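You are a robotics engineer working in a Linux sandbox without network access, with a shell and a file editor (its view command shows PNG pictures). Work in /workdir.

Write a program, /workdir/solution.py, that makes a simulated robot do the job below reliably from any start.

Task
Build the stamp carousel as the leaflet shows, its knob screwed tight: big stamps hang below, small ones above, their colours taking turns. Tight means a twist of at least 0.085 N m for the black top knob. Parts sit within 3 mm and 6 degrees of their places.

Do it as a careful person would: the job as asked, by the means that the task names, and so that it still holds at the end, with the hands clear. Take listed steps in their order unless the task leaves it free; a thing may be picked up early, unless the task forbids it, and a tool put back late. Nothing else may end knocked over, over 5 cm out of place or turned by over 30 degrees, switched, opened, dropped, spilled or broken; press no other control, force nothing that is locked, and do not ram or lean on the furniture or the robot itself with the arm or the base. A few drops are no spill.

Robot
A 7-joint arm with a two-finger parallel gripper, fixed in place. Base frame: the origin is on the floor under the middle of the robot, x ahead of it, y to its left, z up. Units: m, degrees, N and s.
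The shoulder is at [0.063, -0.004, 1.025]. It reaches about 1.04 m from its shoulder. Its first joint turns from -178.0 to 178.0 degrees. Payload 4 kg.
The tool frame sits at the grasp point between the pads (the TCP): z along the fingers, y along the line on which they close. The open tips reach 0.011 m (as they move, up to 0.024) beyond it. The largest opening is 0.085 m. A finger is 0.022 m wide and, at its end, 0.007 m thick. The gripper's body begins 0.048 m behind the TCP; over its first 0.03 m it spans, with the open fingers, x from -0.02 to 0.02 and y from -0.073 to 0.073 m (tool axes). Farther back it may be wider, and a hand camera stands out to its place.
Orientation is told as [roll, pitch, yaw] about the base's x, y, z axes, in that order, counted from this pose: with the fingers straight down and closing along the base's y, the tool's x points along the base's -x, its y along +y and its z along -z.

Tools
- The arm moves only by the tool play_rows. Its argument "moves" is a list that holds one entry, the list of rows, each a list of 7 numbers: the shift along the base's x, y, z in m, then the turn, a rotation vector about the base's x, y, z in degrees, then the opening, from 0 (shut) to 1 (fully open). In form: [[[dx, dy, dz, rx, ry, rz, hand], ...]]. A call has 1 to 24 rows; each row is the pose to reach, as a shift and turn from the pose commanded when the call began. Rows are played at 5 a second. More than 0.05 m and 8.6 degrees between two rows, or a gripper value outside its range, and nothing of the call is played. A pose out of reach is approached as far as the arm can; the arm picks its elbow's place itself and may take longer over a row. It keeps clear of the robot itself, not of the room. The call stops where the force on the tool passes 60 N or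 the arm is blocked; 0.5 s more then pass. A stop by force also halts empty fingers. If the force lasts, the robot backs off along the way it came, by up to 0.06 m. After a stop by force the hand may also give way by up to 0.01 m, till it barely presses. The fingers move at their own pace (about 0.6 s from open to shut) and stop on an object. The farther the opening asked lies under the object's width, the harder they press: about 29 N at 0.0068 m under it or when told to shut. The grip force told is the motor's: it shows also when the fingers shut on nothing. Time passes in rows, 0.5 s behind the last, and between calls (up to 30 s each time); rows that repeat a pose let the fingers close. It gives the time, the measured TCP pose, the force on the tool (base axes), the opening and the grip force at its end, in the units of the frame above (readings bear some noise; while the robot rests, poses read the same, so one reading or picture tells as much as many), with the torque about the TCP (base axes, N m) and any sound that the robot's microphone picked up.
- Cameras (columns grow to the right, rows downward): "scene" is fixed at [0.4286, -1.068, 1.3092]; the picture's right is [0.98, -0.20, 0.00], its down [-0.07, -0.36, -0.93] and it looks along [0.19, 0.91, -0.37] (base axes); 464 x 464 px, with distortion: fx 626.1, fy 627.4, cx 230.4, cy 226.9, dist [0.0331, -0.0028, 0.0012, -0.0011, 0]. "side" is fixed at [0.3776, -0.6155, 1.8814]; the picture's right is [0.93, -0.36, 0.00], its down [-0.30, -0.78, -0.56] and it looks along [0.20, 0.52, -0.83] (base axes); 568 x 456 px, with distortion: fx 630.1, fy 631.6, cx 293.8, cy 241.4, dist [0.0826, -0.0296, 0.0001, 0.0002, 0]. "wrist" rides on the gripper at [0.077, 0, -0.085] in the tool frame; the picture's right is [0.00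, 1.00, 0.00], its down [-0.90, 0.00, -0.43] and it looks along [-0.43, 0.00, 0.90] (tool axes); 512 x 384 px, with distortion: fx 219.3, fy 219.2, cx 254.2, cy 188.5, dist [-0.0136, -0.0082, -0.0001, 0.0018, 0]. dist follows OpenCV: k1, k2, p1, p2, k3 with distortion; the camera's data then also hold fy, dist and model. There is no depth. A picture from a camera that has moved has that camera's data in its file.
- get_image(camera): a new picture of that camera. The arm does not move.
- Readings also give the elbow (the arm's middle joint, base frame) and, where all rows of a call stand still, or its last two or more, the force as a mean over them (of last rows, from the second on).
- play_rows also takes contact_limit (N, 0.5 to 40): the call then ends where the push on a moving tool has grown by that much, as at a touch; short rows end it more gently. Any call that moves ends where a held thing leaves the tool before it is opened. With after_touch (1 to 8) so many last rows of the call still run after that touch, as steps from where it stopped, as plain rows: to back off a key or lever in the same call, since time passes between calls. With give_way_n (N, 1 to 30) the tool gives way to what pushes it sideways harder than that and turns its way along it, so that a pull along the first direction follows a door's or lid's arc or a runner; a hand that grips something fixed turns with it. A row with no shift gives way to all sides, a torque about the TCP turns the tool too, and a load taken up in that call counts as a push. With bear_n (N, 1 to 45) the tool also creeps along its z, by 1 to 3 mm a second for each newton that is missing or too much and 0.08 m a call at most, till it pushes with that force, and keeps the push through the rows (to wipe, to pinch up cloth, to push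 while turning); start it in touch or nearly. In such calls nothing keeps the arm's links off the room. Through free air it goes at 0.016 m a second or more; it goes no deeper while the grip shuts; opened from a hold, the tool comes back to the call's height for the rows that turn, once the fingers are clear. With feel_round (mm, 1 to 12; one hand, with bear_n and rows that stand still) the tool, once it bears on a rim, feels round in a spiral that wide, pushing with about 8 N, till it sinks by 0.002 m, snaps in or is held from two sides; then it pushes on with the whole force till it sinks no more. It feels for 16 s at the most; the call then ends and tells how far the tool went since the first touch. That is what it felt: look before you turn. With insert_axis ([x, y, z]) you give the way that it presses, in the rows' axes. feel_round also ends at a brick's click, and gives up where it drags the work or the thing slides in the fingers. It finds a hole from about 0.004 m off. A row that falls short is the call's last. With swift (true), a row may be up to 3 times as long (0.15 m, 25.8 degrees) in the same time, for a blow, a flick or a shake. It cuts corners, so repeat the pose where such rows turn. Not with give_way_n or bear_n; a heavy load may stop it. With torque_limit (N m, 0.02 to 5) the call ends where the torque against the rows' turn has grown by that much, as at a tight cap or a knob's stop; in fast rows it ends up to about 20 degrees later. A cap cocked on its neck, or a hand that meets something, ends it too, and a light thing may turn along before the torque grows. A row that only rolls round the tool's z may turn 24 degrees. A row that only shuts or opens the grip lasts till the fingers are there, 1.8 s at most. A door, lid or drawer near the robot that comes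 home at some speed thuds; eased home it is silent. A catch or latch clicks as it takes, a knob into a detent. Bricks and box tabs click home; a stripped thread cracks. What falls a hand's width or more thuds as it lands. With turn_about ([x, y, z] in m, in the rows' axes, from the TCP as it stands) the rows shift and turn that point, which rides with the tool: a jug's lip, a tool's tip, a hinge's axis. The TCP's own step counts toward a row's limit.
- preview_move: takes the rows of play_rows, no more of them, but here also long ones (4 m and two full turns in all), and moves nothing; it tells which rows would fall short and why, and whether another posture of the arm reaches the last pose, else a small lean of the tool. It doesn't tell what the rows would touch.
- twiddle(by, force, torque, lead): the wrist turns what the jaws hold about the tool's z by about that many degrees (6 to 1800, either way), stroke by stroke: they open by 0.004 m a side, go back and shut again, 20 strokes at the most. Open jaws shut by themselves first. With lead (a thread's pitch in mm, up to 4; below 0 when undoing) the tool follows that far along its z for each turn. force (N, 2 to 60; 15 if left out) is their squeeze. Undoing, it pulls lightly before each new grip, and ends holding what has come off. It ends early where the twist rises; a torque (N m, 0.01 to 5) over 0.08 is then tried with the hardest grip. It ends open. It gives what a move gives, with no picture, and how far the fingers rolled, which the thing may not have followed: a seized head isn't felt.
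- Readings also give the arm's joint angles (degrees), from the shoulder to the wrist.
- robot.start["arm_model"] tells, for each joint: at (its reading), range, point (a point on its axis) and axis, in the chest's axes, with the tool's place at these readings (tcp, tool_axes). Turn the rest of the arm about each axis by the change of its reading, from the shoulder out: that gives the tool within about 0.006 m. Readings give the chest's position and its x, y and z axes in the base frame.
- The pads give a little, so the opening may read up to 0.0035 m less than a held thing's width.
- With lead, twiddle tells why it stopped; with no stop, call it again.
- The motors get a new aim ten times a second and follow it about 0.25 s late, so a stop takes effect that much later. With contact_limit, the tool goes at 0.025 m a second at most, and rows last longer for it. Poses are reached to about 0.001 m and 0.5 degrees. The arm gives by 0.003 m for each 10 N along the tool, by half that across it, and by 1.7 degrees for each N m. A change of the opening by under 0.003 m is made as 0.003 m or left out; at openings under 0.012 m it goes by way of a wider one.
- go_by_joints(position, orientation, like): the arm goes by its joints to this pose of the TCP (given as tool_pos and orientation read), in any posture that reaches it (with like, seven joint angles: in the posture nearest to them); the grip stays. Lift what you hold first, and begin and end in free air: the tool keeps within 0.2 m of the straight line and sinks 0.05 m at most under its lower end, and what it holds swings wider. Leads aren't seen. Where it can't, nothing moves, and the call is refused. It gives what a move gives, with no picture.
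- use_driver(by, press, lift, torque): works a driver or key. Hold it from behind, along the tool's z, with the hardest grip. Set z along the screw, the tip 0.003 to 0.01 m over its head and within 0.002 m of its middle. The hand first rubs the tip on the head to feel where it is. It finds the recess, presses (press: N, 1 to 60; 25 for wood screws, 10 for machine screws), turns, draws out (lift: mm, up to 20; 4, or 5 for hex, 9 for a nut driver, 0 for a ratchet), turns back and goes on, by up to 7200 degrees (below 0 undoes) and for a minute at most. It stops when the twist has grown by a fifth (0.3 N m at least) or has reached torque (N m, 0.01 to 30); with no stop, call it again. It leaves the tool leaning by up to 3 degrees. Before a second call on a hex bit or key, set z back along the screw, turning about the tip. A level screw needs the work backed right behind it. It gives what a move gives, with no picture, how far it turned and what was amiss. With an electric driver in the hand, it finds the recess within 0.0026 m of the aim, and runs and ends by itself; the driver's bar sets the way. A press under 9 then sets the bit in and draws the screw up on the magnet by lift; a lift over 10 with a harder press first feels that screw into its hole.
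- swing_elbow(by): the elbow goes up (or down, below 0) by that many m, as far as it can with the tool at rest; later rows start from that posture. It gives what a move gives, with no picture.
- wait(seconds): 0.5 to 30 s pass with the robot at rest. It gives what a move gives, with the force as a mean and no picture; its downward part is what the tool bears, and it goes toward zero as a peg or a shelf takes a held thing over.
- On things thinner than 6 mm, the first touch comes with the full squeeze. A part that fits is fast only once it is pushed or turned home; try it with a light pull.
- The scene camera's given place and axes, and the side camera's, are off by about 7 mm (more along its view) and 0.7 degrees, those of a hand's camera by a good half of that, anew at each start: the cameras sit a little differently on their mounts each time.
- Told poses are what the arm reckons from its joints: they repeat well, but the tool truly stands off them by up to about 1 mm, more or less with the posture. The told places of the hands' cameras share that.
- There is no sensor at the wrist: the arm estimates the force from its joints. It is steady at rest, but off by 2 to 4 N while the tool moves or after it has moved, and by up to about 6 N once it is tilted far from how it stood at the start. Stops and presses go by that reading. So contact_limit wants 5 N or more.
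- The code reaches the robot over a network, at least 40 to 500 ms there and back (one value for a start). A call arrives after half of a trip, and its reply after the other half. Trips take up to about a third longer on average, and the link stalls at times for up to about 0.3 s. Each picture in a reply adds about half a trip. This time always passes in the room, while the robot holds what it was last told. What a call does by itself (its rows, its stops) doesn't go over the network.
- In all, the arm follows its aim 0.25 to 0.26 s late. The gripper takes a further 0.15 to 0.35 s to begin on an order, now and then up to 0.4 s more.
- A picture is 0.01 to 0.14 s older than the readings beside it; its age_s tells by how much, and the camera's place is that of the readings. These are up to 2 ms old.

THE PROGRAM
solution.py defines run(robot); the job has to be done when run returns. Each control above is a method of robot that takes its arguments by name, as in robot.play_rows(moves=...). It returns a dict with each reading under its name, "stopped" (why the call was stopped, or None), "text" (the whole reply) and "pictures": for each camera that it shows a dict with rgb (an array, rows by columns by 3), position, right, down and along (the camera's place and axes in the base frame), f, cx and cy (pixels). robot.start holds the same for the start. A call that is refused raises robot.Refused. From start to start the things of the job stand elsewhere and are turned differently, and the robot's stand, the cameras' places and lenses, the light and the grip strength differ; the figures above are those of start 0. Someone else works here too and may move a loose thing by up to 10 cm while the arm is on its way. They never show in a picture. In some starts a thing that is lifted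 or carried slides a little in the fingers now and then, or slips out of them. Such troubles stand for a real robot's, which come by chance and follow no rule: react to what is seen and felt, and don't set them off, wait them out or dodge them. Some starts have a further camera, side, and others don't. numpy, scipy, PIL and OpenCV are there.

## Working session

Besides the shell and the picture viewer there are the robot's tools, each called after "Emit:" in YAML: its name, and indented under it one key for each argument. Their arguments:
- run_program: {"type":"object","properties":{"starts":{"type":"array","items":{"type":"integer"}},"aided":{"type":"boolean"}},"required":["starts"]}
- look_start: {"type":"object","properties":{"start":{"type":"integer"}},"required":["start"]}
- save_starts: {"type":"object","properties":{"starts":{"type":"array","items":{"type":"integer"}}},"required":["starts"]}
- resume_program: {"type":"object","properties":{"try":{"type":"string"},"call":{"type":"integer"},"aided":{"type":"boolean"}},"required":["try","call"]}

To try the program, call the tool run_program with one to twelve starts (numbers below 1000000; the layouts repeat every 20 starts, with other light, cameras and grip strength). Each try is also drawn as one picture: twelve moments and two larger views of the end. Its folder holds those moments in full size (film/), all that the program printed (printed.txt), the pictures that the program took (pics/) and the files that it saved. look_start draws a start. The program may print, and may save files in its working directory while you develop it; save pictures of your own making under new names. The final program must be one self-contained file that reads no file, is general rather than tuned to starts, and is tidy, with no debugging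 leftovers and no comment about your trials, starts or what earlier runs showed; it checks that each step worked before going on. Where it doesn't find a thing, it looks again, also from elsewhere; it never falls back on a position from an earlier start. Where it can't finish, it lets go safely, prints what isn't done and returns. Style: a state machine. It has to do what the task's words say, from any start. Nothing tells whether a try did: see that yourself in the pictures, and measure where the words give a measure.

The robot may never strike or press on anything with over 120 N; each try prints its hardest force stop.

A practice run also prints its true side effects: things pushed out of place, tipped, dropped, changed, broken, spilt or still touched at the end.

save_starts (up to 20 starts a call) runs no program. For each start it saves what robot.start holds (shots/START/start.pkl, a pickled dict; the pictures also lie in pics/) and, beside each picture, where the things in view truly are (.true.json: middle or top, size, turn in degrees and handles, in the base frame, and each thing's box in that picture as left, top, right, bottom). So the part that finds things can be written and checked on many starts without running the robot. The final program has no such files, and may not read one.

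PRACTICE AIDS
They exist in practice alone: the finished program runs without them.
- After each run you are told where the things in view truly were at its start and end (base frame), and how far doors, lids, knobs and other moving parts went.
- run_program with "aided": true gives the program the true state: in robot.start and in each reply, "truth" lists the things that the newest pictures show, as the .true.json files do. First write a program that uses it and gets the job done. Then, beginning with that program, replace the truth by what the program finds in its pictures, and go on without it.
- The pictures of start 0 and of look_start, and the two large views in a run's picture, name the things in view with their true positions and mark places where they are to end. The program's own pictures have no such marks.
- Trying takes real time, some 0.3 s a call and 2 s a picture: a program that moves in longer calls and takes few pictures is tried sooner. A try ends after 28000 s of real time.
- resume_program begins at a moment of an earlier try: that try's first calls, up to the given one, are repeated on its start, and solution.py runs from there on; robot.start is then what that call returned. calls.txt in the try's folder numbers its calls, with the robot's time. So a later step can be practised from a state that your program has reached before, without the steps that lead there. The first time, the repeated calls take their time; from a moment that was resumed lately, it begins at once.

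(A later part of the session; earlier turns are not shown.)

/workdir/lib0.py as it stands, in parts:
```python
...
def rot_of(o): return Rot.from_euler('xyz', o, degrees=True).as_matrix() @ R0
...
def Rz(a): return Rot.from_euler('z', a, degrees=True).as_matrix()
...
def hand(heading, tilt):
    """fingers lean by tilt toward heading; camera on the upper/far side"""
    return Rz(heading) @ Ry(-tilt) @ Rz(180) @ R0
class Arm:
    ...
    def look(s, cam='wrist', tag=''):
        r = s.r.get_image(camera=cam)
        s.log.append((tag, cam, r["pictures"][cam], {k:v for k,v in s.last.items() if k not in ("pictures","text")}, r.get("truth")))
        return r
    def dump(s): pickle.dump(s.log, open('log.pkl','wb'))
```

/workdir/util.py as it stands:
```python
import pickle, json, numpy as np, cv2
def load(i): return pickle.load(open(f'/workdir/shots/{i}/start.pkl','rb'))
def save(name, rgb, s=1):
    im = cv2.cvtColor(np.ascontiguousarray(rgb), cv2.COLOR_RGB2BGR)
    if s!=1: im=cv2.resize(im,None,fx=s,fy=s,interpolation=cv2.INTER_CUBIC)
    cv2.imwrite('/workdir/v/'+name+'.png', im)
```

View /workdir/v/q.png

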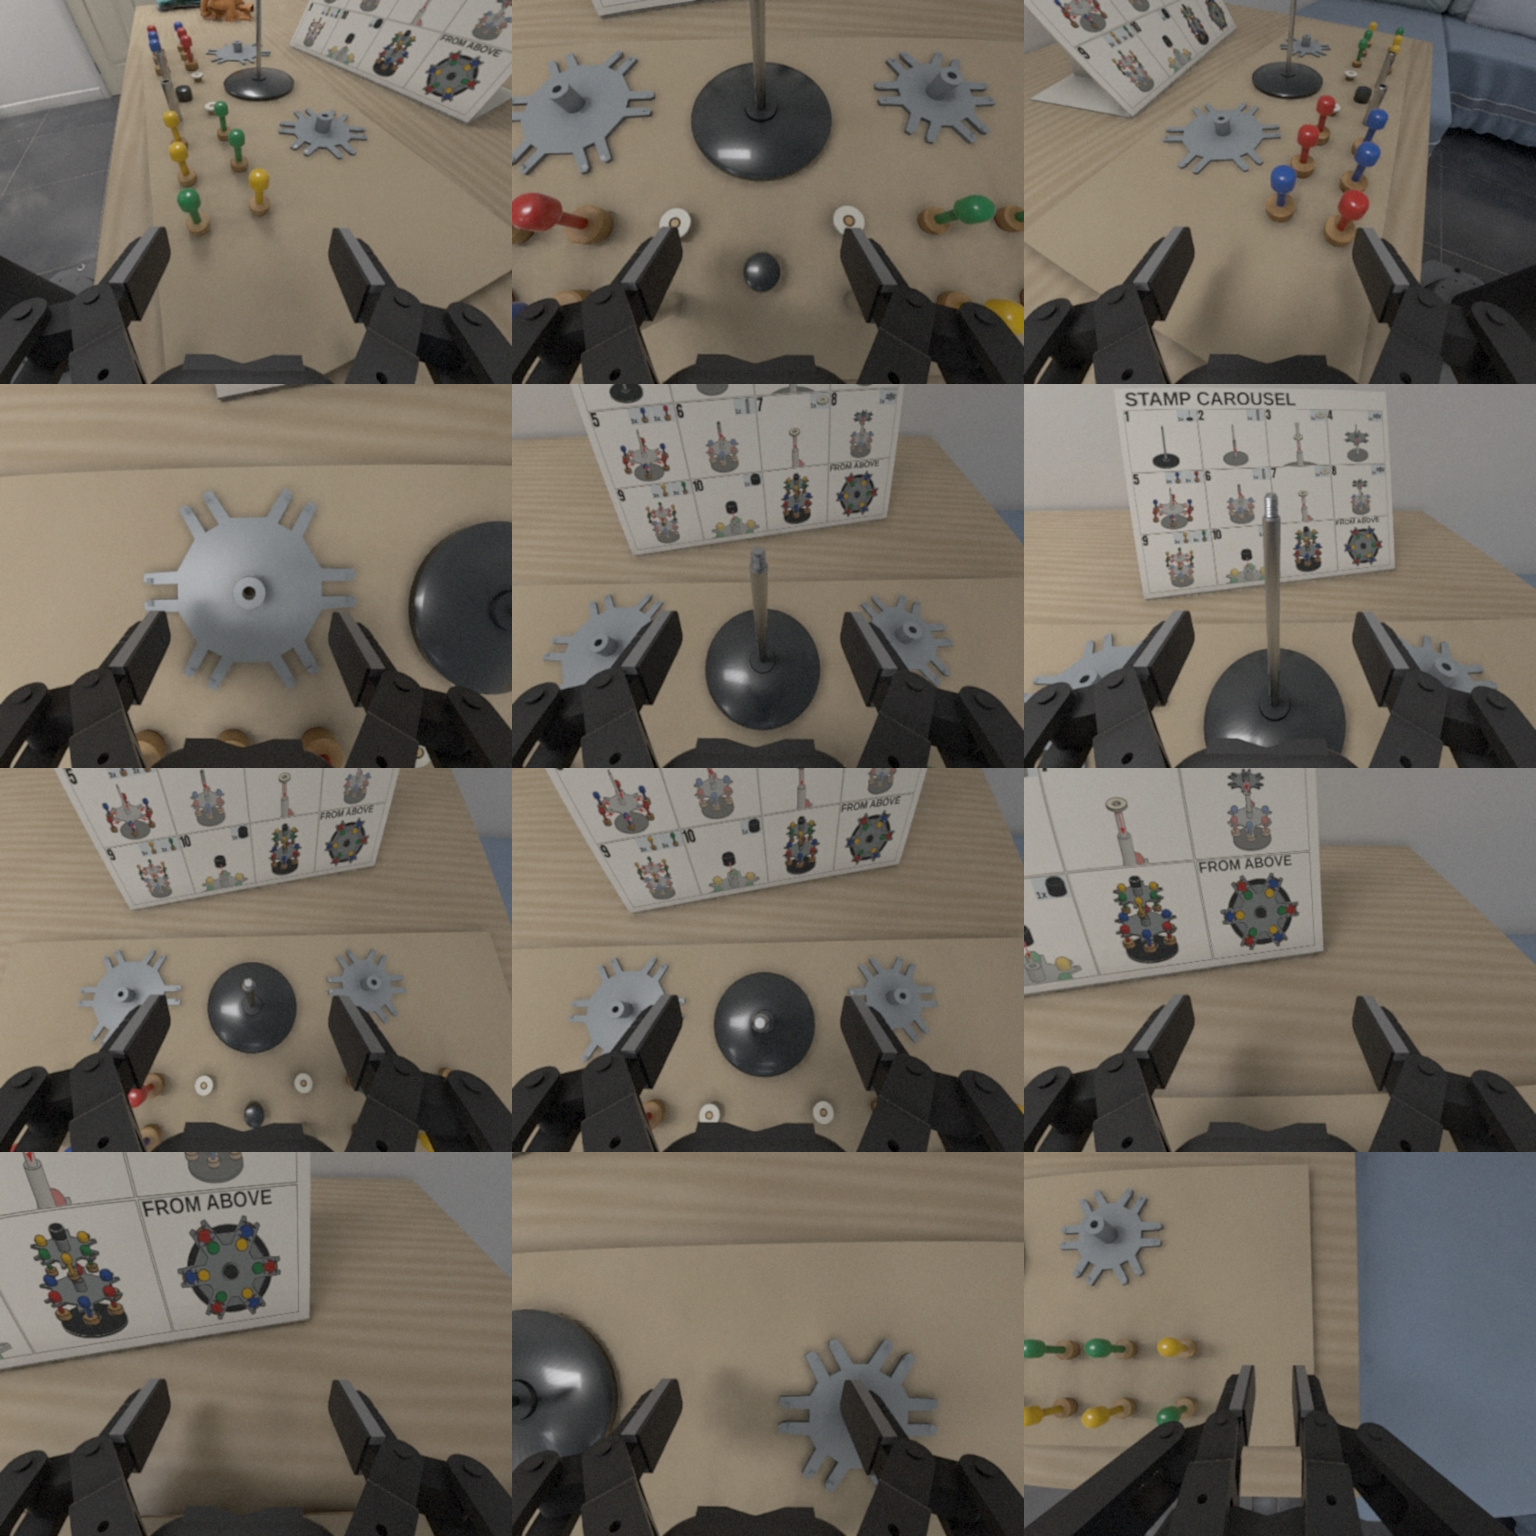

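```bash
cd /workdir; python3 -c "
from util import *
from lib0 import *
np.set_printoptions(precision=2,suppress=True,linewidth=200)
L=pickle.load(open('runs/004_start0/log.pkl','rb'))
ref=None
for t,c,p,r,tr in L:
    R=rot_of(r['orientation']); Rc=np.array([p['right'],p['down'],p['along']]).T
    M=R.T@Rc
    if ref is None: ref=M
    print(t.ljust(10), 1000*R.T@(p['position']-r['tool_pos']), Rot.from_matrix(M@ref.T).as_rotvec(degrees=True), (p['position']*1000, np.array(r['tool_pos'])*1000, p['along']*1000) if t[0]=='g' else '')
D={t:p for t,c,p,r,tr in L}
g0=cv2.cvtColor(D['g85']['rgb'],cv2.COLOR_RGB2GRAY).astype('f4')[20:150,20:160]
for t in D:
    if t[0]=='g':
        g=cv2.cvtColor(D[t]['rgb'],cv2.COLOR_RGB2GRAY).astype('f4')[20:150,20:160]
        W=np.eye(2,3,dtype='f4'); cv2.findTransformECC(g0,g,W,cv2.MOTION_TRANSLATION); print(t,W[:,2])
g=lambda t,b,s:cv2.resize((255*(D[t]['rgb']/255)**0.6).astype('u1')[b[1]:b[1]+b[3],b[0]:b[0]+b[2]],None,fx=s,fy=s,interpolation=cv2.INTER_CUBIC)
save('q',np.vstack([np.hstack([g('leafB',(20,50,280,150),5)]),np.hstack([g('rodB',(220,100,56,50),10),g('rodA',(225,155,42,50),10),g('rodD',(228,230,42,50),10)])]))
"
```

```text
home       [ 77.1    0.61 -84.91] [0. 0. 0.] 
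c0         [ 77.26   0.55 -84.97] [ 0.01 -0.    0.04] 
c1         [ 77.32   1.12 -85.1 ] [ 0.07 -0.    0.01] 
c2         [ 77.63   0.37 -84.5 ] [-0.05 -0.08  0.02] 
c3         [ 77.38  -0.2  -84.33] [-0.12 -0.05 -0.05] 
c4         [ 77.78   0.27 -84.77] [-0.03 -0.09  0.05] 
c5         [ 76.9    0.69 -84.97] [-0.   -0.04  0.07] 
c6         [ 76.42   0.16 -85.03] [-0.06  0.13 -0.01] 
c7         [ 76.77   0.21 -85.37] [-0.06  0.09 -0.01] 
c8         [ 76.83   0.82 -85.  ] [-0.01  0.08  0.08] 
c9         [ 77.09   0.65 -84.54] [-0.04 -0.    0.07] 
smallside  [ 77.2    0.34 -85.74] [-0.04  0.1  -0.01] 
g85        [ 77.24   0.7  -84.78] [0.06 0.   0.04] (array([ 625.1, -320.3,  972.8]), array([ 600.4, -319.7,  860.8]), array([  76.7,    0.9, -997. ]))
g0.70      [ 77.03   0.56 -85.02] [-0.01  0.    0.04] (array([ 624.8, -321.3,  971.5]), array([ 600.4, -320.7,  859.4]), array([  76.7,    1.4, -997.1]))
g0.50      [ 77.29   0.46 -84.87] [-0.02 -0.01  0.02] (array([ 624.1, -320.1,  972.6]), array([ 599.4, -319.6,  860.5]), array([  76.5,    1.1, -997.1]))
g0.35      [ 77.24   0.36 -84.78] [-0.01 -0.01  0.02] (array([ 625. , -320.1,  971.4]), array([ 600.3, -319.7,  859.4]), array([  76.5,    1.2, -997.1]))
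g0.25      [ 77.29   0.47 -84.87] [ 0.01 -0.01  0.02] (array([ 624.8, -321. ,  972.4]), array([ 600.1, -320.7,  860.3]), array([  76.5,    2.2, -997.1]))
g0.16      [ 76.92   0.56 -84.62] [-0.    0.    0.01] (array([ 624.8, -320.6,  972.3]), array([ 600.3, -320. ,  860.6]), array([  76.7,    1.3, -997.1]))
g0.00      [ 77.09   0.46 -84.52] [-0.02 -0.03 -0.  ] (array([ 623.9, -320.3,  971.1]), array([ 599.2, -319.8,  859.4]), array([  76.1,    1. , -997.1]))
knob       [ 77.37   0.58 -84.73] [-0.03  0.07  0.06] 
bigside    [ 77.25  -0.02 -83.97] [-0.09  0.   -0.01] 
bigwheel   [ 77.32   0.4  -84.65] [ 0.05 -0.02  0.05] 
rodA       [ 77.17   0.47 -84.46] [-0.08  0.03  0.09] 
rodB       [ 77.33   0.41 -84.74] [-0.19  0.01  0.06] 
rodC       [ 77.2    0.55 -84.84] [-0.07  0.    0.09] 
rodD       [ 77.54   0.65 -85.07] [-0.05  0.01  0.08] 
leafA      [ 77.51   0.57 -84.76] [-0.17 -0.04  0.07] 
leafB      [ 77.59   0.93 -84.66] [-0.07 -0.01  0.06] 
smallwheel [ 76.96   0.95 -84.6 ] [ 0.   -0.    0.08] 
g85 [ 0. -0.]
g0.70 [-1.5  -0.89]
g0.50 [ 0.34 -1.02]
g0.35 [-0.59 -0.78]
g0.25 [ 0.39 -1.92]
g0.16 [-0.36 -0.55]
g0.00 [-0.83 -2.  ]
```

View /workdir/v/q.png

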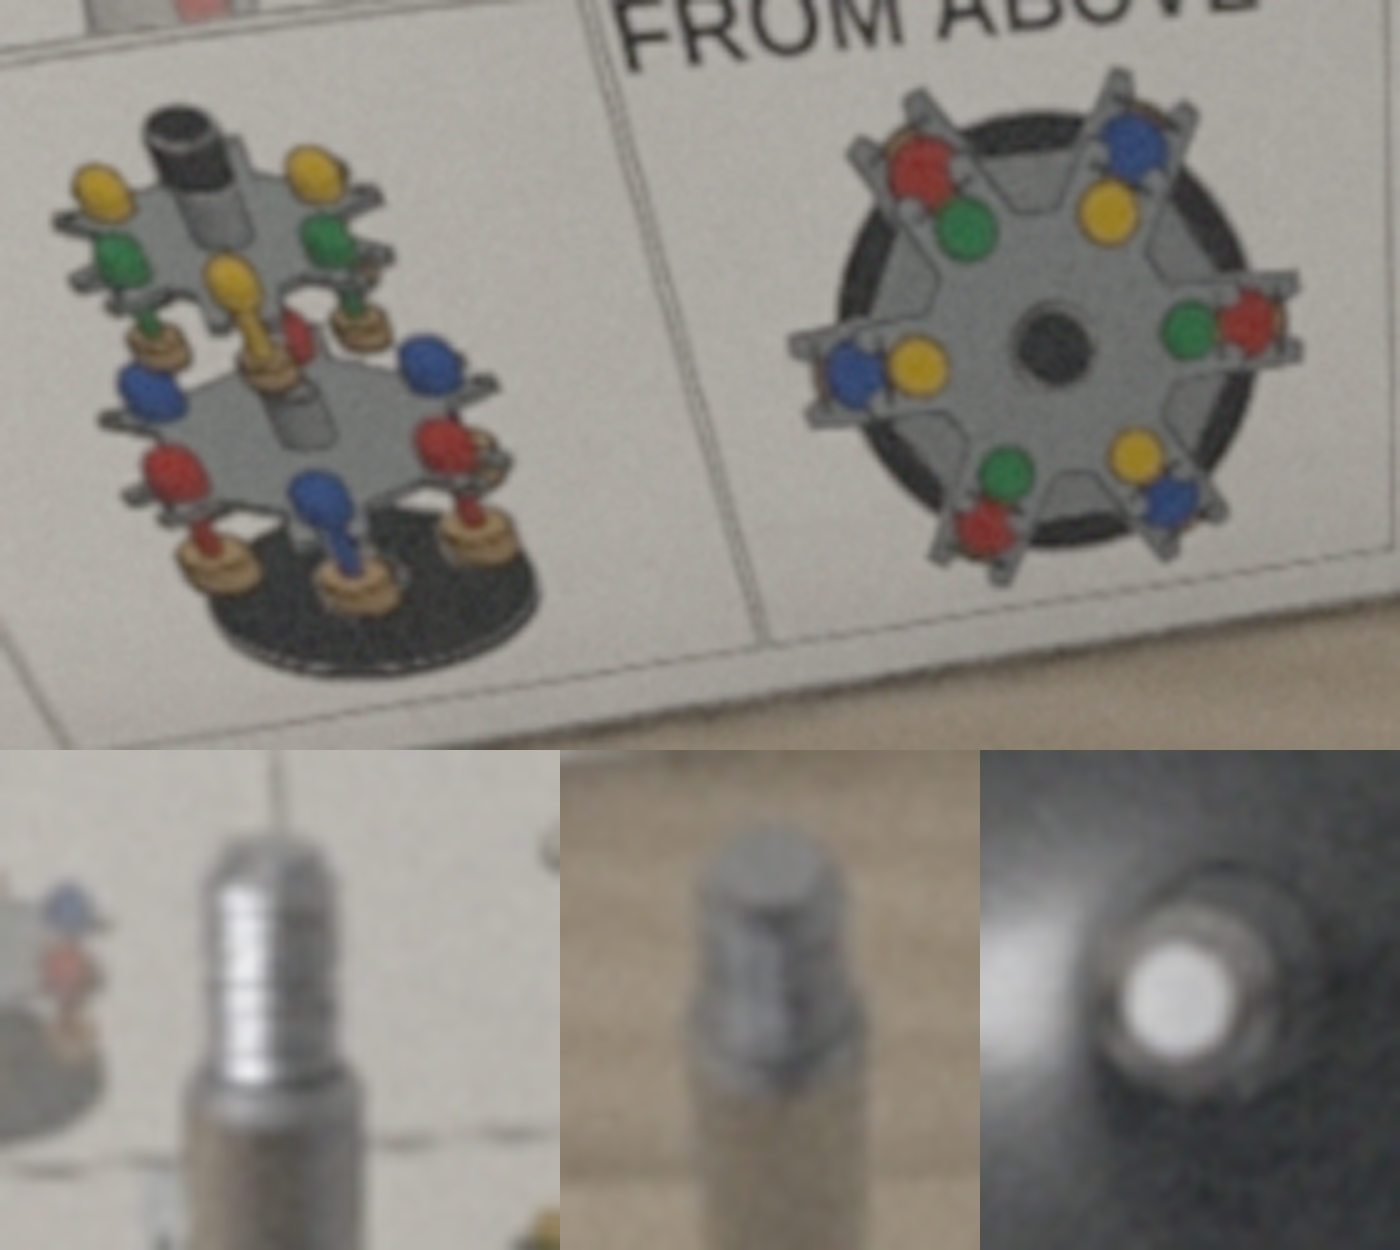

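```bash
cd /workdir
cat > cal0.py <<'EOF'
from util import *
from lib0 import *
from scipy.optimize import least_squares
np.set_printoptions(precision=2,suppress=True,linewidth=200)
L=pickle.load(open('runs/004_start0/log.pkl','rb'))
D={t:p for t,c,p,r,tr in L}; RD={t:r for t,c,p,r,tr in L}
def pose(p,m):
    Rc=np.array([p['right'],p['down'],p['along']]).T
    return p['position']+Rc@m[:3], Rc@Rot.from_rotvec(m[3:]).as_matrix()
def proj(p,X,m):
    c,Rc=pose(p,m); K=np.array([[p['f'],0,p['cx']],[0,p['fy'],p['cy']],[0,0,1]])
    return cv2.projectPoints((np.atleast_2d(X)-c)@Rc,np.zeros(3),np.zeros(3),K,p['dist'])[0][:,0]
def rect(p,m,o,ex,ey,xs,ys,gam=0.7):
    X=np.array(o)+xs[None,:,None]*np.array(ex)+ys[:,None,None]*np.array(ey)
    uv=proj(p,X.reshape(-1,3),m).reshape(len(ys),len(xs),2).astype('f4')
    return cv2.remap((255*(p['rgb']/255)**gam).astype('u1'),uv[...,0],uv[...,1],cv2.INTER_CUBIC)
if __name__=='__main__':
    W=np.array([[0.623,0.082,0.756],[0.626,-0.041,0.756]])
    obs=[]
    for t in ['c0','c1','c2','c3','c4','c5','c6','c7','c8','c9','knob','rodC','rodD']:
        p=D[t]; b=p['rgb'][...,2].astype('f4')
        for k in range(2):
            u=proj(p,W[k],np.zeros(6))[0]
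            if not(25<u[0]<487 and 25<u[1]<359): continue
            x0,y0=int(u[0])-25,int(u[1])-25; w=b[y0:y0+50,x0:x0+50]
            mk=(w>(np.median(w)+np.percentile(w,99))/2).astype('u1')
            cs=cv2.findContours(mk,cv2.RETR_EXTERNAL,cv2.CHAIN_APPROX_NONE)[0]
            if not cs: continue
            c=max(cs,key=cv2.contourArea)
            if len(c)<20 or cv2.contourArea(c)<0.93*cv2.contourArea(cv2.convexHull(c)): continue
            e=cv2.fitEllipse(c); obs.append((t,k,np.array(e[0])+[x0,y0]))
    def f(x): return np.concatenate([proj(D[t],W[k]+x[6+3*k:9+3*k],x[:6])[0]-uv for t,k,uv in obs]+[x[6:]/0.001])
    s=least_squares(f,np.zeros(12),loss='cauchy',x_scale=0.001)
    print(len(obs),s.x*1000, s.fun.reshape(-1,2).T)
    np.save('m0.npy',s.x[:6])
EOF
python3 cal0.py; cat > t.py <<'EOF'
from cal0 import *
m=np.load('m0.npy')
def grid(im,xs,ys,step=0.005):
    d=xs[1]-xs[0]
    for v in np.arange(np.ceil(xs[0]/step)*step,xs[-1],step):
        k=int(round((v-xs[0])/d)); im[::6,k]=(255,255,0)
        if round(v*1000)%10==0: cv2.putText(im,str(round(v*1000)),(k,12),0,0.4,(255,0,0))
    for v in np.arange(np.ceil(min(ys)/step)*step,max(ys),step):
        k=int(round((v-ys[0])/(ys[1]-ys[0]))); im[k,::6]=(255,255,0)
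        if round(v*1000)%10==0: cv2.putText(im,str(round(v*1000)),(0,k),0,0.4,(255,0,0))
    return im
xs=np.arange(-0.08,0.08,0.0002)
a=grid(rect(D['bigwheel'],m,[0.734,0.198,0.748],Rz(-89)[:,0],-Rz(-89)[:,1],xs,xs),xs,xs)
b=grid(rect(D['smallwheel'],m,[0.709,-0.21,0.748],Rz(-91)[:,0],-Rz(-91)[:,1],xs,xs),xs,xs)
def side(t,o,w=0.02,h=0.064,z0=0):
    c,_=pose(D[t],m); d=np.array(o)-c; d[2]=0; d/=np.linalg.norm(d); ex=np.cross(d,[0,0,1])
    print(t,o,np.degrees(np.arctan2(c[2]-o[2]-0.04,np.linalg.norm((c-o)[:2]))))
    xs=np.arange(-w,w,0.000125); ys=np.arange(h+z0,z0-0.012,-0.000125)
    return grid(rect(D[t],m,o,ex,[0,0,1],xs,ys),xs,ys)
r=np.hstack([side('bigside',[0.618,0.272,0.744]),side('smallside',[0.630,-0.169,0.744]),side('smallside',[0.573,-0.043,0.744]),side('smallside',[0.59,0.02,0.744]),side('rodB',[0.722,0.023,0.744],z0=0.135)])
save('q',np.vstack([np.hstack([a,b]),r[:,:1600]]))
EOF
python3 t.py
```

```text
23 [ 3.02  0.79  4.15 -3.25 -0.81 -6.85  0.22  0.76  0.13  0.53 -0.17 -0.11] [[ 0.26  0.28 -0.    0.03 -0.18 -0.02 -0.14 -0.    0.11  0.11  0.   -0.11  0.2   0.05 -0.31 -0.34  0.09 -0.14  0.02  0.02 -0.04  0.08  0.05  0.22  0.13 -0.17]
 [-0.03  0.07  0.22  0.3  -0.21 -0.38  0.04 -0.2   0.1   0.37 -0.28 -0.07 -0.18 -0.13  0.28 -0.2   0.14  0.15 -0.03  0.11 -0.27  1.42 -0.25  0.76  0.53 -0.11]]
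bigside [0.618, 0.272, 0.744] 50.72523755321013
smallside [0.63, -0.169, 0.744] 35.27063145723235
smallside [0.573, -0.043, 0.744] 23.07952395662444
smallside [0.59, 0.02, 0.744] 19.496626173826012
rodB [0.722, 0.023, 0.744] 63.2999249701601
```

View /workdir/v/q.png

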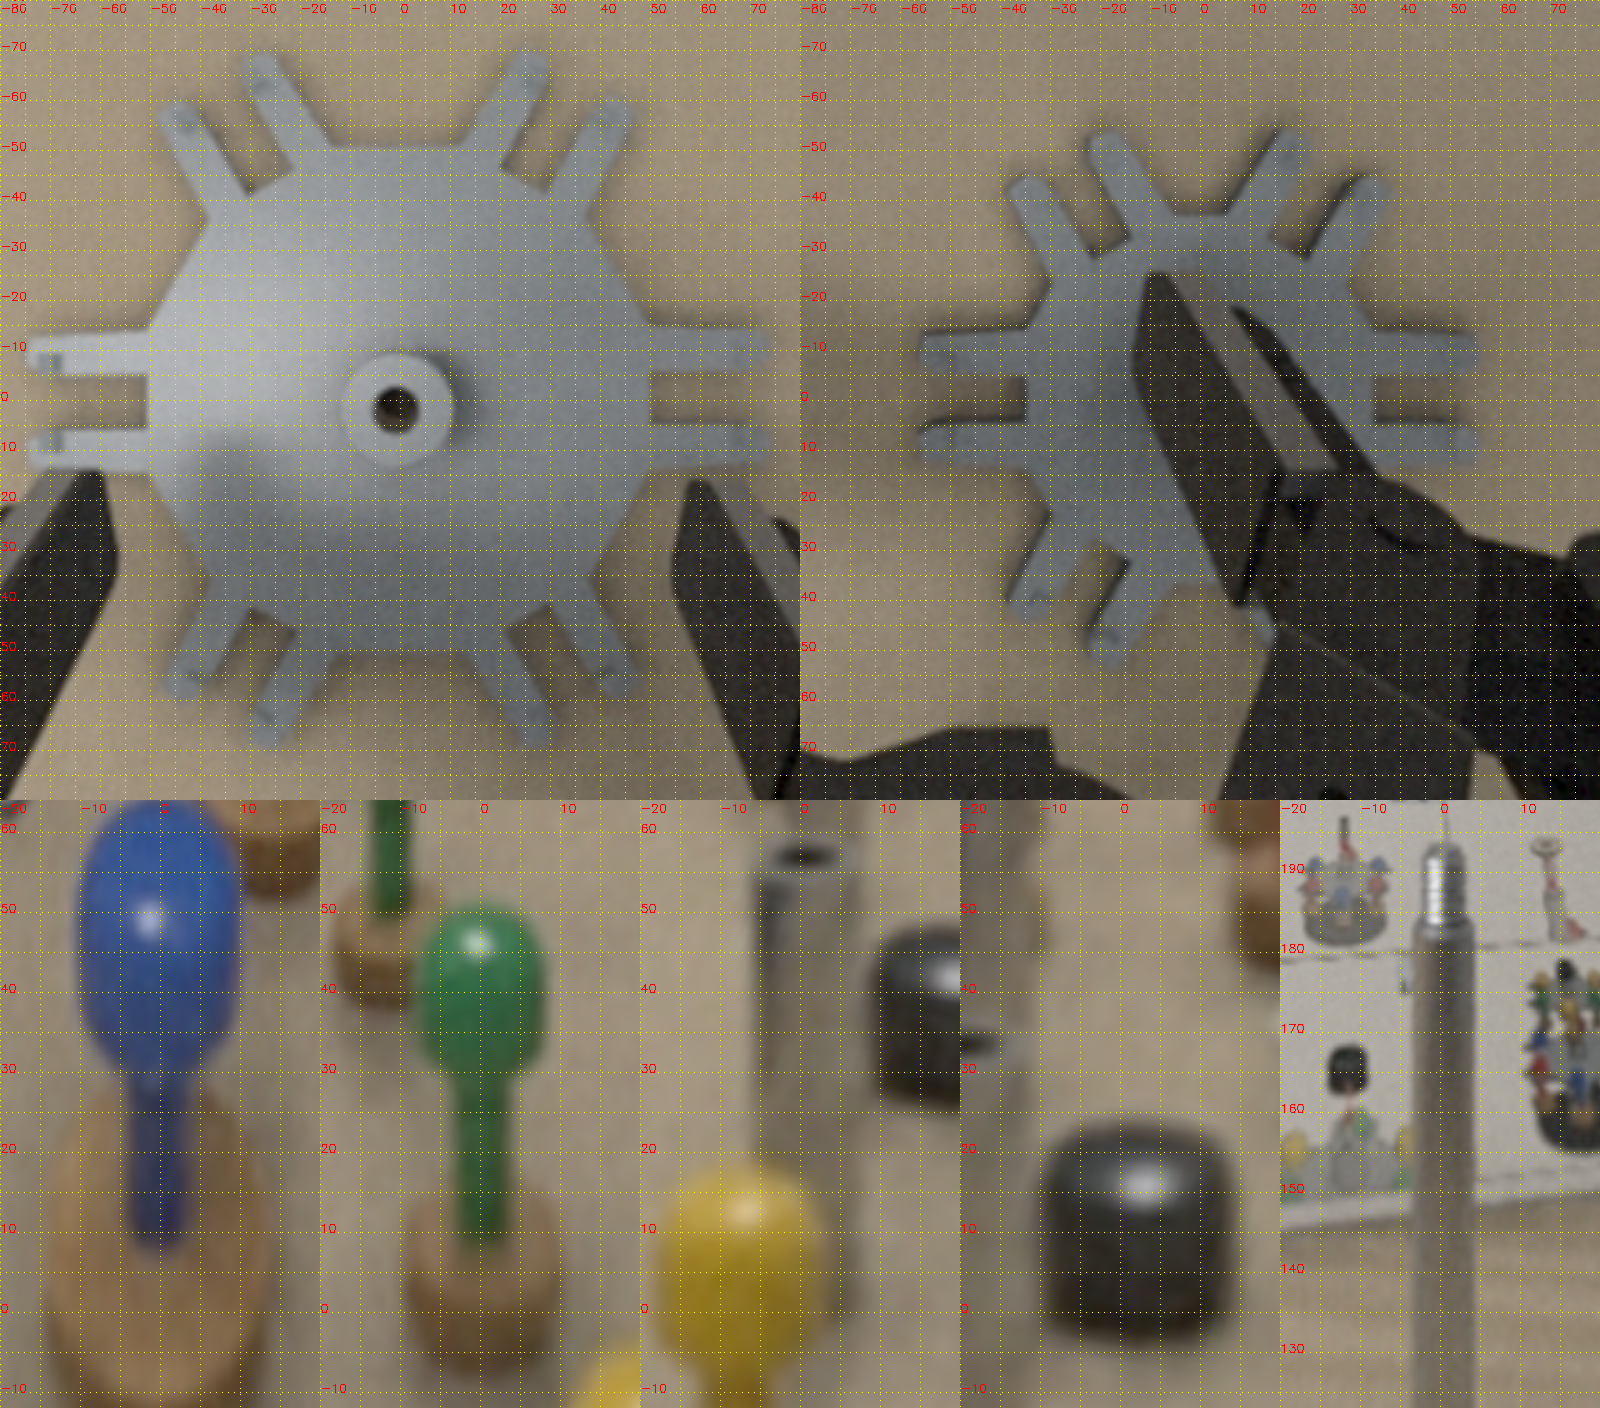

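```bash
cd /workdir
cat > t.py <<'EOF'
from cal0 import *
m=np.load('m0.npy')
for t in ['knob','c5','c0','c4','c6']:
    p=D[t]; u=proj(p,[0.59,0.02,0.756],m)[0]; x0,y0=int(u[0])-25,int(u[1])-25
    w=p['rgb'][y0:y0+50,x0:x0+50,0].astype('f4'); mk=(w<np.median(w)*0.6).astype('u1')
    c=max(cv2.findContours(mk,cv2.RETR_EXTERNAL,cv2.CHAIN_APPROX_NONE)[0],key=cv2.contourArea); M=cv2.moments(cv2.convexHull(c)); uv=np.array([M['m10'],M['m01']])/M['m00']+[x0,y0]
    print(t,least_squares(lambda x:proj(p,[*x,0.755],m)[0]-uv,[0.59,0.02]).x*1000)
for t,c,p,r,tr in L: print(t,np.median(p['rgb'].reshape(-1,3)[(p['rgb'][...,0].ravel()>1.25*p['rgb'][...,2].ravel())&(p['rgb'][...,0].ravel()>70)],axis=0),end='; ')
EOF
python3 t.py
cat > exp3.py <<'EOF'
class Arm2(Arm):
    def __init__(s, robot):
        super().__init__(robot); s.cp=s.p; s.cR=s.R
    def joints(s,p,R,like):
        super().joints(p,R,like); s.cp=np.array(p,float); s.cR=R
    def path(s, poses, step=0.04, hold=0, grip=None, **kw):
        if grip is not None: s.grip=grip/0.085
        seq=[]; p0,R0_=s.cp,s.cR
        for p,R in poses:
            p=np.array(p,float); w=Rot.from_matrix(R@R0_.T).as_rotvec(degrees=True)
            n=int(max(1,np.ceil(np.linalg.norm(p-p0)/step),np.ceil(np.linalg.norm(w)/8)))
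            seq+=[(p0+(p-p0)*k/n, Rot.from_rotvec(w*k/n,degrees=True).as_matrix()@R0_) for k in range(1,n+1)]
            p0,R0_=p,R
        seq+=[seq[-1]]*hold
        while seq:
            part,seq=seq[:20],seq[20:]
            rows=[[*map(float,p-s.cp),*map(float,Rot.from_matrix(R@s.cR.T).as_rotvec(degrees=True)),s.grip] for p,R in part]
            s.last=s.r.play_rows(moves=[rows],**kw)
            s.cp,s.cR=part[-1]
            if s.last['stopped'] or np.linalg.norm(s.p-s.cp)>0.004:
                print('   STOP',s.last['stopped'],(s.p-s.cp).round(4)); s.cp,s.cR=s.p,s.R; break
        return s.last
    def go(s,G,R,g,**kw): return s.path([(np.array(G)-R@g,R)],**kw)
    def say(s,tag,g=np.zeros(3)):
        r=s.last; print(tag,'t',r['time_s'],'G',(s.p+s.R@g).round(4),'err',((s.p-s.cp)*1000).round(1),'F',r['force'],'w',r['grip_width'],r['finger_force'],r['joint angles'],[ (k,v) for k,v in r.items() if 'sound' in k or 'hear' in k])
def truth(a,name,near):
    c=[t for t in a.last['truth'] if name in t['name']]
    return min(c,key=lambda t:np.linalg.norm(np.array(t['centre'][:2])-near[:2])) if c else None
def run(robot):
    a = Arm2(robot); Z=np.array([0,0,1.])
    a.path([([a.p[0], a.p[1], 1.08],a.R)])
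    a.joints([0.55,0.02,1.05], hand(0,25), [0,10,0,100,0,50,0])
    for k in range(5): a.path([(a.cp,a.cR)]); a.say('still')
    rod=np.array([0.722,0.023,0]); 
    def pick(tag,G,R,g,w):
        G=np.array(G); a.go([*G[:2],0.88],R,g,grip=w+0.016); a.go(G+0.03*Z,R,g); a.look(tag=tag+'_pre')
        a.go(G,R,g,step=0.015); a.say(tag+' at',g); a.look(tag=tag+'_at')
        a.go(G,R,g,grip=0,hold=1); a.say(tag+' shut',g); a.look(tag=tag+'_shut')
        a.go(G+0.02*Z,R,g,step=0.01); a.go([*G[:2],0.88],R,g); a.say(tag+' up',g); a.look(tag=tag+'_up')
    def thread(tag,R,g,below,zend,w):
        G=a.cp+a.cR@g; top=0.937+below
        a.go([*G[:2],top+0.025],R,g); a.go(rod+[-0.04,0,top+0.015],R,g); a.look(tag=tag+'_near')
        a.go(rod+[0,0,top+0.005],R,g); a.say(tag+' over',g); a.look(tag=tag+'_over')
        a.go(rod+[0,0,zend+below-0.004],R,g,step=0.01,contact_limit=7); a.say(tag+' down',g); print(a.last['text']) if tag=='s1' else 0
        a.look(tag=tag+'_down'); a.look('scene',tag+'_down')
        a.path([(a.cp,a.cR)],grip=w+0.012); a.say(tag+' open',g)
        a.path([(a.cp-0.06*R[:,2],R)],step=0.02); r=a.look(tag=tag+'_done'); r=a.look('scene',tag+'_done')
        print([ (t['name'],t['centre'],t['yaw'],t['tilt'],t['foot_top_z']) for t in r['truth'] if np.linalg.norm(np.array(t['centre'])[:2]-rod[:2])<0.08])
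    g=np.array([0,0,0.012]); R=hand(0,52)
    pick('s1',[0.570,0.081,0.790],R,g,0.014); thread('s1',R,g,0.046,0.758,0.014)
    g=np.array([-0.003,0,0.016])
    pick('w1',[0.623,0.082,0.7545],hand(15,52),g,0.022); thread('w1',R,g,0.0015,0.814,0.022)
    g=np.array([0,0,0.016]); R=hand(0,30)
    a.go([0.64,0.198,0.9],R,g)
    pick('W1',[0.734,0.198,0.763],R,g,0.020); thread('W1',hand(-31,30) if 0 else R,g,0.019,0.817,0.020)
    a.go([0.60,0.02,0.90],R,g); a.look(tag='W1_front')
    a.dump()
EOF
cat lib0.py exp3.py > solution.py
```

```text
knob [591.38  19.77]
c5 [592.16  19.55]
c0 [591.82  19.76]
c4 [591.71  19.53]
c6 [591.74  19.15]
home [114. 100.  81.]; c0 [113.  98.  79.]; c1 [128. 112.  90.]; c2 [117. 102.  83.]; c3 [107.  94.  75.]; c4 [117. 102.  83.]; c5 [114. 100.  81.]; c6 [111.  97.  79.]; c7 [115. 101.  82.]; c8 [100.  87.  70.]; c9 [107.  94.  76.]; smallside [115. 101.  81.]; g85 [106.  94.  75.]; g0.70 [123. 109.  88.]; g0.50 [104.  91.  74.]; g0.35 [109.  96.  77.]; g0.25 [113. 100.  81.]; g0.16 [121. 106.  86.]; g0.00 [111.  97.  79.]; knob [103.  90.  73.]; bigside [111.  97.  78.]; bigwheel [127. 111.  90.]; rodA [102.  89.  72.]; rodB [119. 105.  85.]; rodC [109.  96.  77.]; rodD [104.  92.  74.]; leafA [99. 86. 69.]; leafB [95. 82. 66.]; smallwheel [111.  97.  78.]; 
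```

Emit:
run_program:
  starts: [0]
  aided: true

```text
start 0: the program ran to its end; ended at 97 s after 76 calls; force stops 0; side effects: none; picture: runs/005_start0/film.png
truly, at the start (base frame, m): carousel foot middle [0.722, 0.023, 0.841], turned -89.0 degrees; steel sleeve middle [0.57, 0.081, 0.772], turned -89.0 degrees; white washer middle [0.623, 0.082, 0.754], turned -89.0 degrees; big stamp wheel middle [0.734, 0.198, 0.756], turned -89.0 degrees; big red stamp middle [0.622, 0.148, 0.773], turned -89.0 degrees; big blue stamp middle [0.564, 0.147, 0.773], turned -89.0 degrees; big red stamp middle [0.62, 0.21, 0.773], turned -89.0 degrees; big blue stamp middle [0.562, 0.209, 0.773], turned -89.0 degrees; big red stamp middle [0.56, 0.271, 0.773], turned -89.0 degrees; big blue stamp middle [0.618, 0.272, 0.773], turned -89.0 degrees; steel sleeve middle [0.573, -0.043, 0.772], turned -89.0 degrees; white washer middle [0.626, -0.041, 0.754], turned -89.0 degrees; small stamp wheel middle [0.751, -0.141, 0.756], turned -89.0 degrees; small green stamp middle [0.628, -0.107, 0.768], turned -89.0 degrees; small yellow stamp middle [0.57, -0.109, 0.768], turned -89.0 degrees; small green stamp middle [0.63, -0.169, 0.768], turned -89.0 degrees
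truly, at the end (base frame, m): carousel foot middle [0.722, 0.023, 0.841], turned -89.0 degrees; steel sleeve middle [0.722, 0.023, 0.788], turned -89.0 degrees; white washer middle [0.721, 0.023, 0.817], turned -89.0 degrees; big stamp wheel middle [0.722, 0.022, 0.831], turned -89.0 degrees; big red stamp middle [0.622, 0.148, 0.773], turned -89.0 degrees; big blue stamp middle [0.564, 0.147, 0.773], turned -89.0 degrees; big red stamp middle [0.62, 0.21, 0.773], turned -89.0 degrees; big blue stamp middle [0.562, 0.209, 0.773], turned -89.0 degrees; big red stamp middle [0.56, 0.271, 0.773], turned -89.0 degrees; big blue stamp middle [0.618, 0.272, 0.773], turned -89.0 degrees; steel sleeve middle [0.573, -0.043, 0.772], turned -89.0 degrees; white washer middle [0.626, -0.041, 0.754], turned -89.0 degrees; small stamp wheel middle [0.751, -0.141, 0.756], turned -89.0 degrees; small green stamp middle [0.628, -0.107, 0.768], turned -89.0 degrees; small yellow stamp middle [0.57, -0.109, 0.768], turned -89.0 degrees; small green stamp middle [0.63, -0.169, 0.768], turned -89.0 degrees
[0.6228 0.0819 0.7544] err [-0.2 -0.1 -0.1] F [-0.3, 0.2, 1.3] w 0.0385 0.0 [20.2, 56.4, 23.3, 130.7, 20.7, -61.4, -20.7] []
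w1 shut t 47.2 G [0.6228 0.0822 0.7552] err [-0.2  0.2  0.7] F [-1.0, 0.4, 3.5] w 0.0216 29.0 [20.2, 56.3, 23.3, 130.8, 20.7, -61.5, -20.8] []
w1 up t 50.9 G [0.6227 0.0826 0.8787] err [-0.3  0.6 -1.2] F [0.1, -0.9, 0.3] w 0.0216 29.2 [20.9, 33.3, 24.4, 131.1, 31.4, -40.1, -26.3] []
w1 over t 56.0 G [0.7218 0.0235 0.9428] err [-0.1  0.5 -0.6] F [-1.4, -0.9, 0.7] w 0.0216 28.8 [16.8, 30.4, 19.2, 111.2, 26.1, -13.7, -32.9] []
   STOP stopped in row 14: the force on the tool changed by as much as was asked; the commanded pose now lies on the row's line, as far along as the tool got [0.0005 0.0009 0.0065]
w1 down t 62.6 G [0.7224 0.0239 0.8179] err [0. 0. 0.] F [0.8, -0.9, 2.1] w 0.0209 28.4 [19.8, 47.8, 24.2, 114.8, 15.8, -33.5, -28.9] []
w1 open t 65.2 G [0.7223 0.0227 0.8179] err [-0.1 -1.2  0. ] F [-0.3, -1.4, 1.8] w 0.0338 0.1 [19.6, 47.8, 24.1, 114.9, 15.9, -33.6, -28.9] []
[('carousel foot', [0.722, 0.023, 0.841], -89.0, 0, [0.744, 0.937]), ('steel sleeve', [0.722, 0.023, 0.788], -89.0, 0, [0.76, 0.816]), ('white washer', [0.721, 0.023, 0.817], -90.0, 0, [0.816, 0.819])]
W1 at t 73.4 G [0.7338 0.1969 0.7625] err [-0.2 -1.  -0.5] F [-0.6, -0.5, 1.3] w 0.0367 0.1 [28.1, 53.4, 12.4, 84.8, 6.2, 14.8, -28.8] []
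W1 shut t 75.2 G [0.7337 0.1968 0.7627] err [-0.3 -1.1 -0.3] F [-0.7, -0.6, 1.4] w 0.0191 28.9 [28.1, 53.4, 12.4, 84.9, 6.2, 14.7, -28.8] []
W1 up t 78.0 G [0.7332 0.1962 0.8792] err [-0.8 -1.7 -0.8] F [-1.1, -1.5, -1.1] w 0.0191 28.4 [27.2, 42.8, 10.9, 80.8, 6.3, 29.1, -25.8] []
W1 over t 84.2 G [0.7212 0.0219 0.9604] err [-0.8 -1.  -0.6] F [-0.6, -1.7, 0.6] w 0.0191 28.6 [4.2, 31.2, 2.6, 85.6, -0.1, 33.3, -2.3] []
   STOP stopped in row 13: the force on the tool changed by as much as was asked; the commanded pose now lies on the row's line, as far along as the tool got [-0.0006  0.      0.0055]
W1 down t 90.6 G [0.7214 0.0229 0.8375] err [0. 0. 0.] F [0.2, -0.2, 3.0] w 0.0191 28.5 [4.1, 41.1, 2.5, 93.9, -0.3, 15.2, -2.5] []
W1 open t 92.5 G [0.721  0.0216 0.8378] err [-0.4 -1.3  0.3] F [-0.7, -0.3, 1.0] w 0.0324 0.1 [4.0, 41.1, 2.4, 93.9, -0.3, 15.1, -2.4] []
[('carousel foot', [0.722, 0.023, 0.841], -89.0, 0, [0.744, 0.937]), ('steel sleeve', [0.722, 0.023, 0.788], -89.0, 0, [0.76, 0.816]), ('white washer', [0.721, 0.023, 0.817], -89.0, 0, [0.816, 0.819]), ('big stamp wheel', [0.722, 0.022, 0.831], -89.0, 0, [0.819, 0.843])]
```

```bash
cd /workdir; head -34 runs/005_start0/printed.txt | cut -c1-220 | grep -v '^chest\|^elbow\|^joint'; cat >> util.py <<'EOF'
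def sheet(log, tags, cols=4, box=None, s=1, name='q', gam=0.75):
    D={}
    for e in log: D[e[0] if e[1]=='wrist' else e[0]+':'+e[1]]=e[2]
    ims=[]
    for t in tags:
        im=(255*(D[t]['rgb']/255)**gam).astype('u1')
        if box: im=im[box[1]:box[1]+box[3],box[0]:box[0]+box[2]]
        im=cv2.resize(im,None,fx=s,fy=s,interpolation=cv2.INTER_CUBIC); cv2.putText(im,t,(3,14),0,0.5,(255,255,0)); ims.append(im)
    while len(ims)%cols: ims.append(ims[0]*0)
    save(name,np.vstack([np.hstack(ims[i:i+cols]) for i in range(0,len(ims),cols)]))
EOF
python3 -c "
from util import *
L=pickle.load(open('runs/005_start0/log.pkl','rb'))
sheet(L,[a+'_'+b for a in ('s1','w1','W1') for b in ('pre','up','near','over','done')],5,(156,110,200,220),1.8)"
```

```text
still t 9.8 G [0.5502 0.02   1.0495] err [ 0.2  0.  -0.5] F [-0.5, 0.4, -0.5] w 0.0853 0.0 [0.6, 9.0, -2.8, 101.6, 2.7, 44.4, -4.7] []
still t 10.7 G [0.5502 0.02   1.0496] err [ 0.2  0.  -0.4] F [-0.6, 0.4, -0.4] w 0.0853 0.0 [0.6, 9.0, -2.8, 101.6, 2.7, 44.4, -4.7] []
still t 11.6 G [0.5502 0.0201 1.0496] err [ 0.2  0.1 -0.4] F [-0.5, 0.4, -0.3] w 0.0853 0.1 [0.6, 9.0, -2.8, 101.6, 2.7, 44.4, -4.7] []
still t 12.5 G [0.5502 0.02   1.0496] err [ 0.2  0.  -0.4] F [-0.5, 0.4, -0.4] w 0.0853 0.0 [0.6, 9.0, -2.8, 101.6, 2.7, 44.4, -4.7] []
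still t 13.4 G [0.5502 0.02   1.0496] err [ 0.2  0.  -0.4] F [-0.6, 0.4, -0.4] w 0.0853 0.0 [0.6, 9.0, -2.8, 101.6, 2.7, 44.4, -4.7] []
s1 at t 18.5 G [0.5701 0.0807 0.7901] err [ 0.1 -0.3  0. ] F [1.1, -1.0, 1.6] w 0.0295 0.0 [39.7, 53.5, 30.3, 140.7, -0.5, -57.9, -31.1] []
s1 shut t 20.3 G [0.5699 0.0807 0.7902] err [-0.1 -0.3  0.2] F [1.1, -0.7, 1.9] w 0.0133 29.0 [39.7, 53.5, 30.3, 140.7, -0.4, -57.9, -31.1] []
s1 up t 23.1 G [0.5693 0.081  0.88  ] err [-0.6  0.   0. ] F [0.6, -0.7, 0.6] w 0.0133 29.0 [43.8, 33.9, 35.8, 140.3, 3.1, -39.0, -25.3] []
s1 over t 28.2 G [0.7219 0.0223 0.9875] err [-0.  -0.7 -0.5] F [-0.4, 1.1, 1.7] w 0.0133 29.4 [13.2, 25.9, 14.1, 108.4, 30.1, -6.5, -35.2] []
   STOP stopped in row 19: the force on the tool changed by as much as was asked; the commanded pose now lies on the row's line, as far along as the tool got [0.0001 0.0002 0.006 ]
s1 down t 37.0 G [0.7221 0.0232 0.8061] err [0. 0. 0.] F [0.9, -1.1, 1.4] w 0.0133 28.9 [21.7, 51.2, 26.9, 115.0, 15.7, -37.0, -31.7] []
time_s: 37.0
tool_pos: [0.7126, 0.0232, 0.8134]
orientation: [-0.2, 52.3, 179.7]
force: [0.9, -1.1, 1.4]
torque: [0.31, 0.42, 0.22]
grip_width: 0.0133
finger_force: 28.9
stopped in row 19: the force on the tool changed by as much as was asked; the commanded pose now lies on the row's line, as far along as the tool got
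s1 open t 38.8 G [0.7221 0.0232 0.806 ] err [ 0.   0.  -0.1] F [1.0, -1.2, 1.2] w 0.0263 0.0 [21.7, 51.2, 26.9, 115.0, 15.6, -37.0, -31.6] []
[('carousel foot', [0.722, 0.023, 0.841], -89.0, 0, [0.744, 0.937]), ('steel sleeve', [0.722, 0.023, 0.788], -89.0, 0, [0.76, 0.816])]
w1 at t 45.2 G [0.6228 0.0819 0.7544] err [-0.2 -0.1 -0.1] F [-0.3, 0.2, 1.3] w 0.0385 0.0 [20.2, 56.4, 23.3, 130.7, 20.7, -61.4, -20.7] []
w1 shut t 47.2 G [0.6228 0.0822 0.7552] err [-0.2  0.2  0.7] F [-1.0, 0.4, 3.5] w 0.0216 29.0 [20.2, 56.3, 23.3, 130.8, 20.7, -61.5, -20.8] []
w1 up t 50.9 G [0.6227 0.0826 0.8787] err [-0.3  0.6 -1.2] F [0.1, -0.9, 0.3] w 0.0216 29.2 [20.9, 33.3, 24.4, 131.1, 31.4, -40.1, -26.3] []
w1 over t 56.0 G [0.7218 0.0235 0.9428] err [-0.1  0.5 -0.6] F [-1.4, -0.9, 0.7] w 0.0216 28.8 [16.8, 30.4, 19.2, 111.2, 26.1, -13.7, -32.9] []
   STOP stopped in row 14: the force on the tool changed by as much as was asked; the commanded pose now lies on the row's line, as far along as the tool got [0.0005 0.0009 0.0065]
w1 down t 62.6 G [0.7224 0.0239 0.8179] err [0. 0. 0.] F [0.8, -0.9, 2.1] w 0.0209 28.4 [19.8, 47.8, 24.2, 114.8, 15.8, -33.5, -28.9] []
w1 open t 65.2 G [0.7223 0.0227 0.8179] err [-0.1 -1.2  0. ] F [-0.3, -1.4, 1.8] w 0.0338 0.1 [19.6, 47.8, 24.1, 114.9, 15.9, -33.6, -28.9] []
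[('carousel foot', [0.722, 0.023, 0.841], -89.0, 0, [0.744, 0.937]), ('steel sleeve', [0.722, 0.023, 0.788], -89.0, 0, [0.76, 0.816]), ('white washer', [0.721, 0.023, 0.817], -90.0, 0, [0.816, 0.819])]
```

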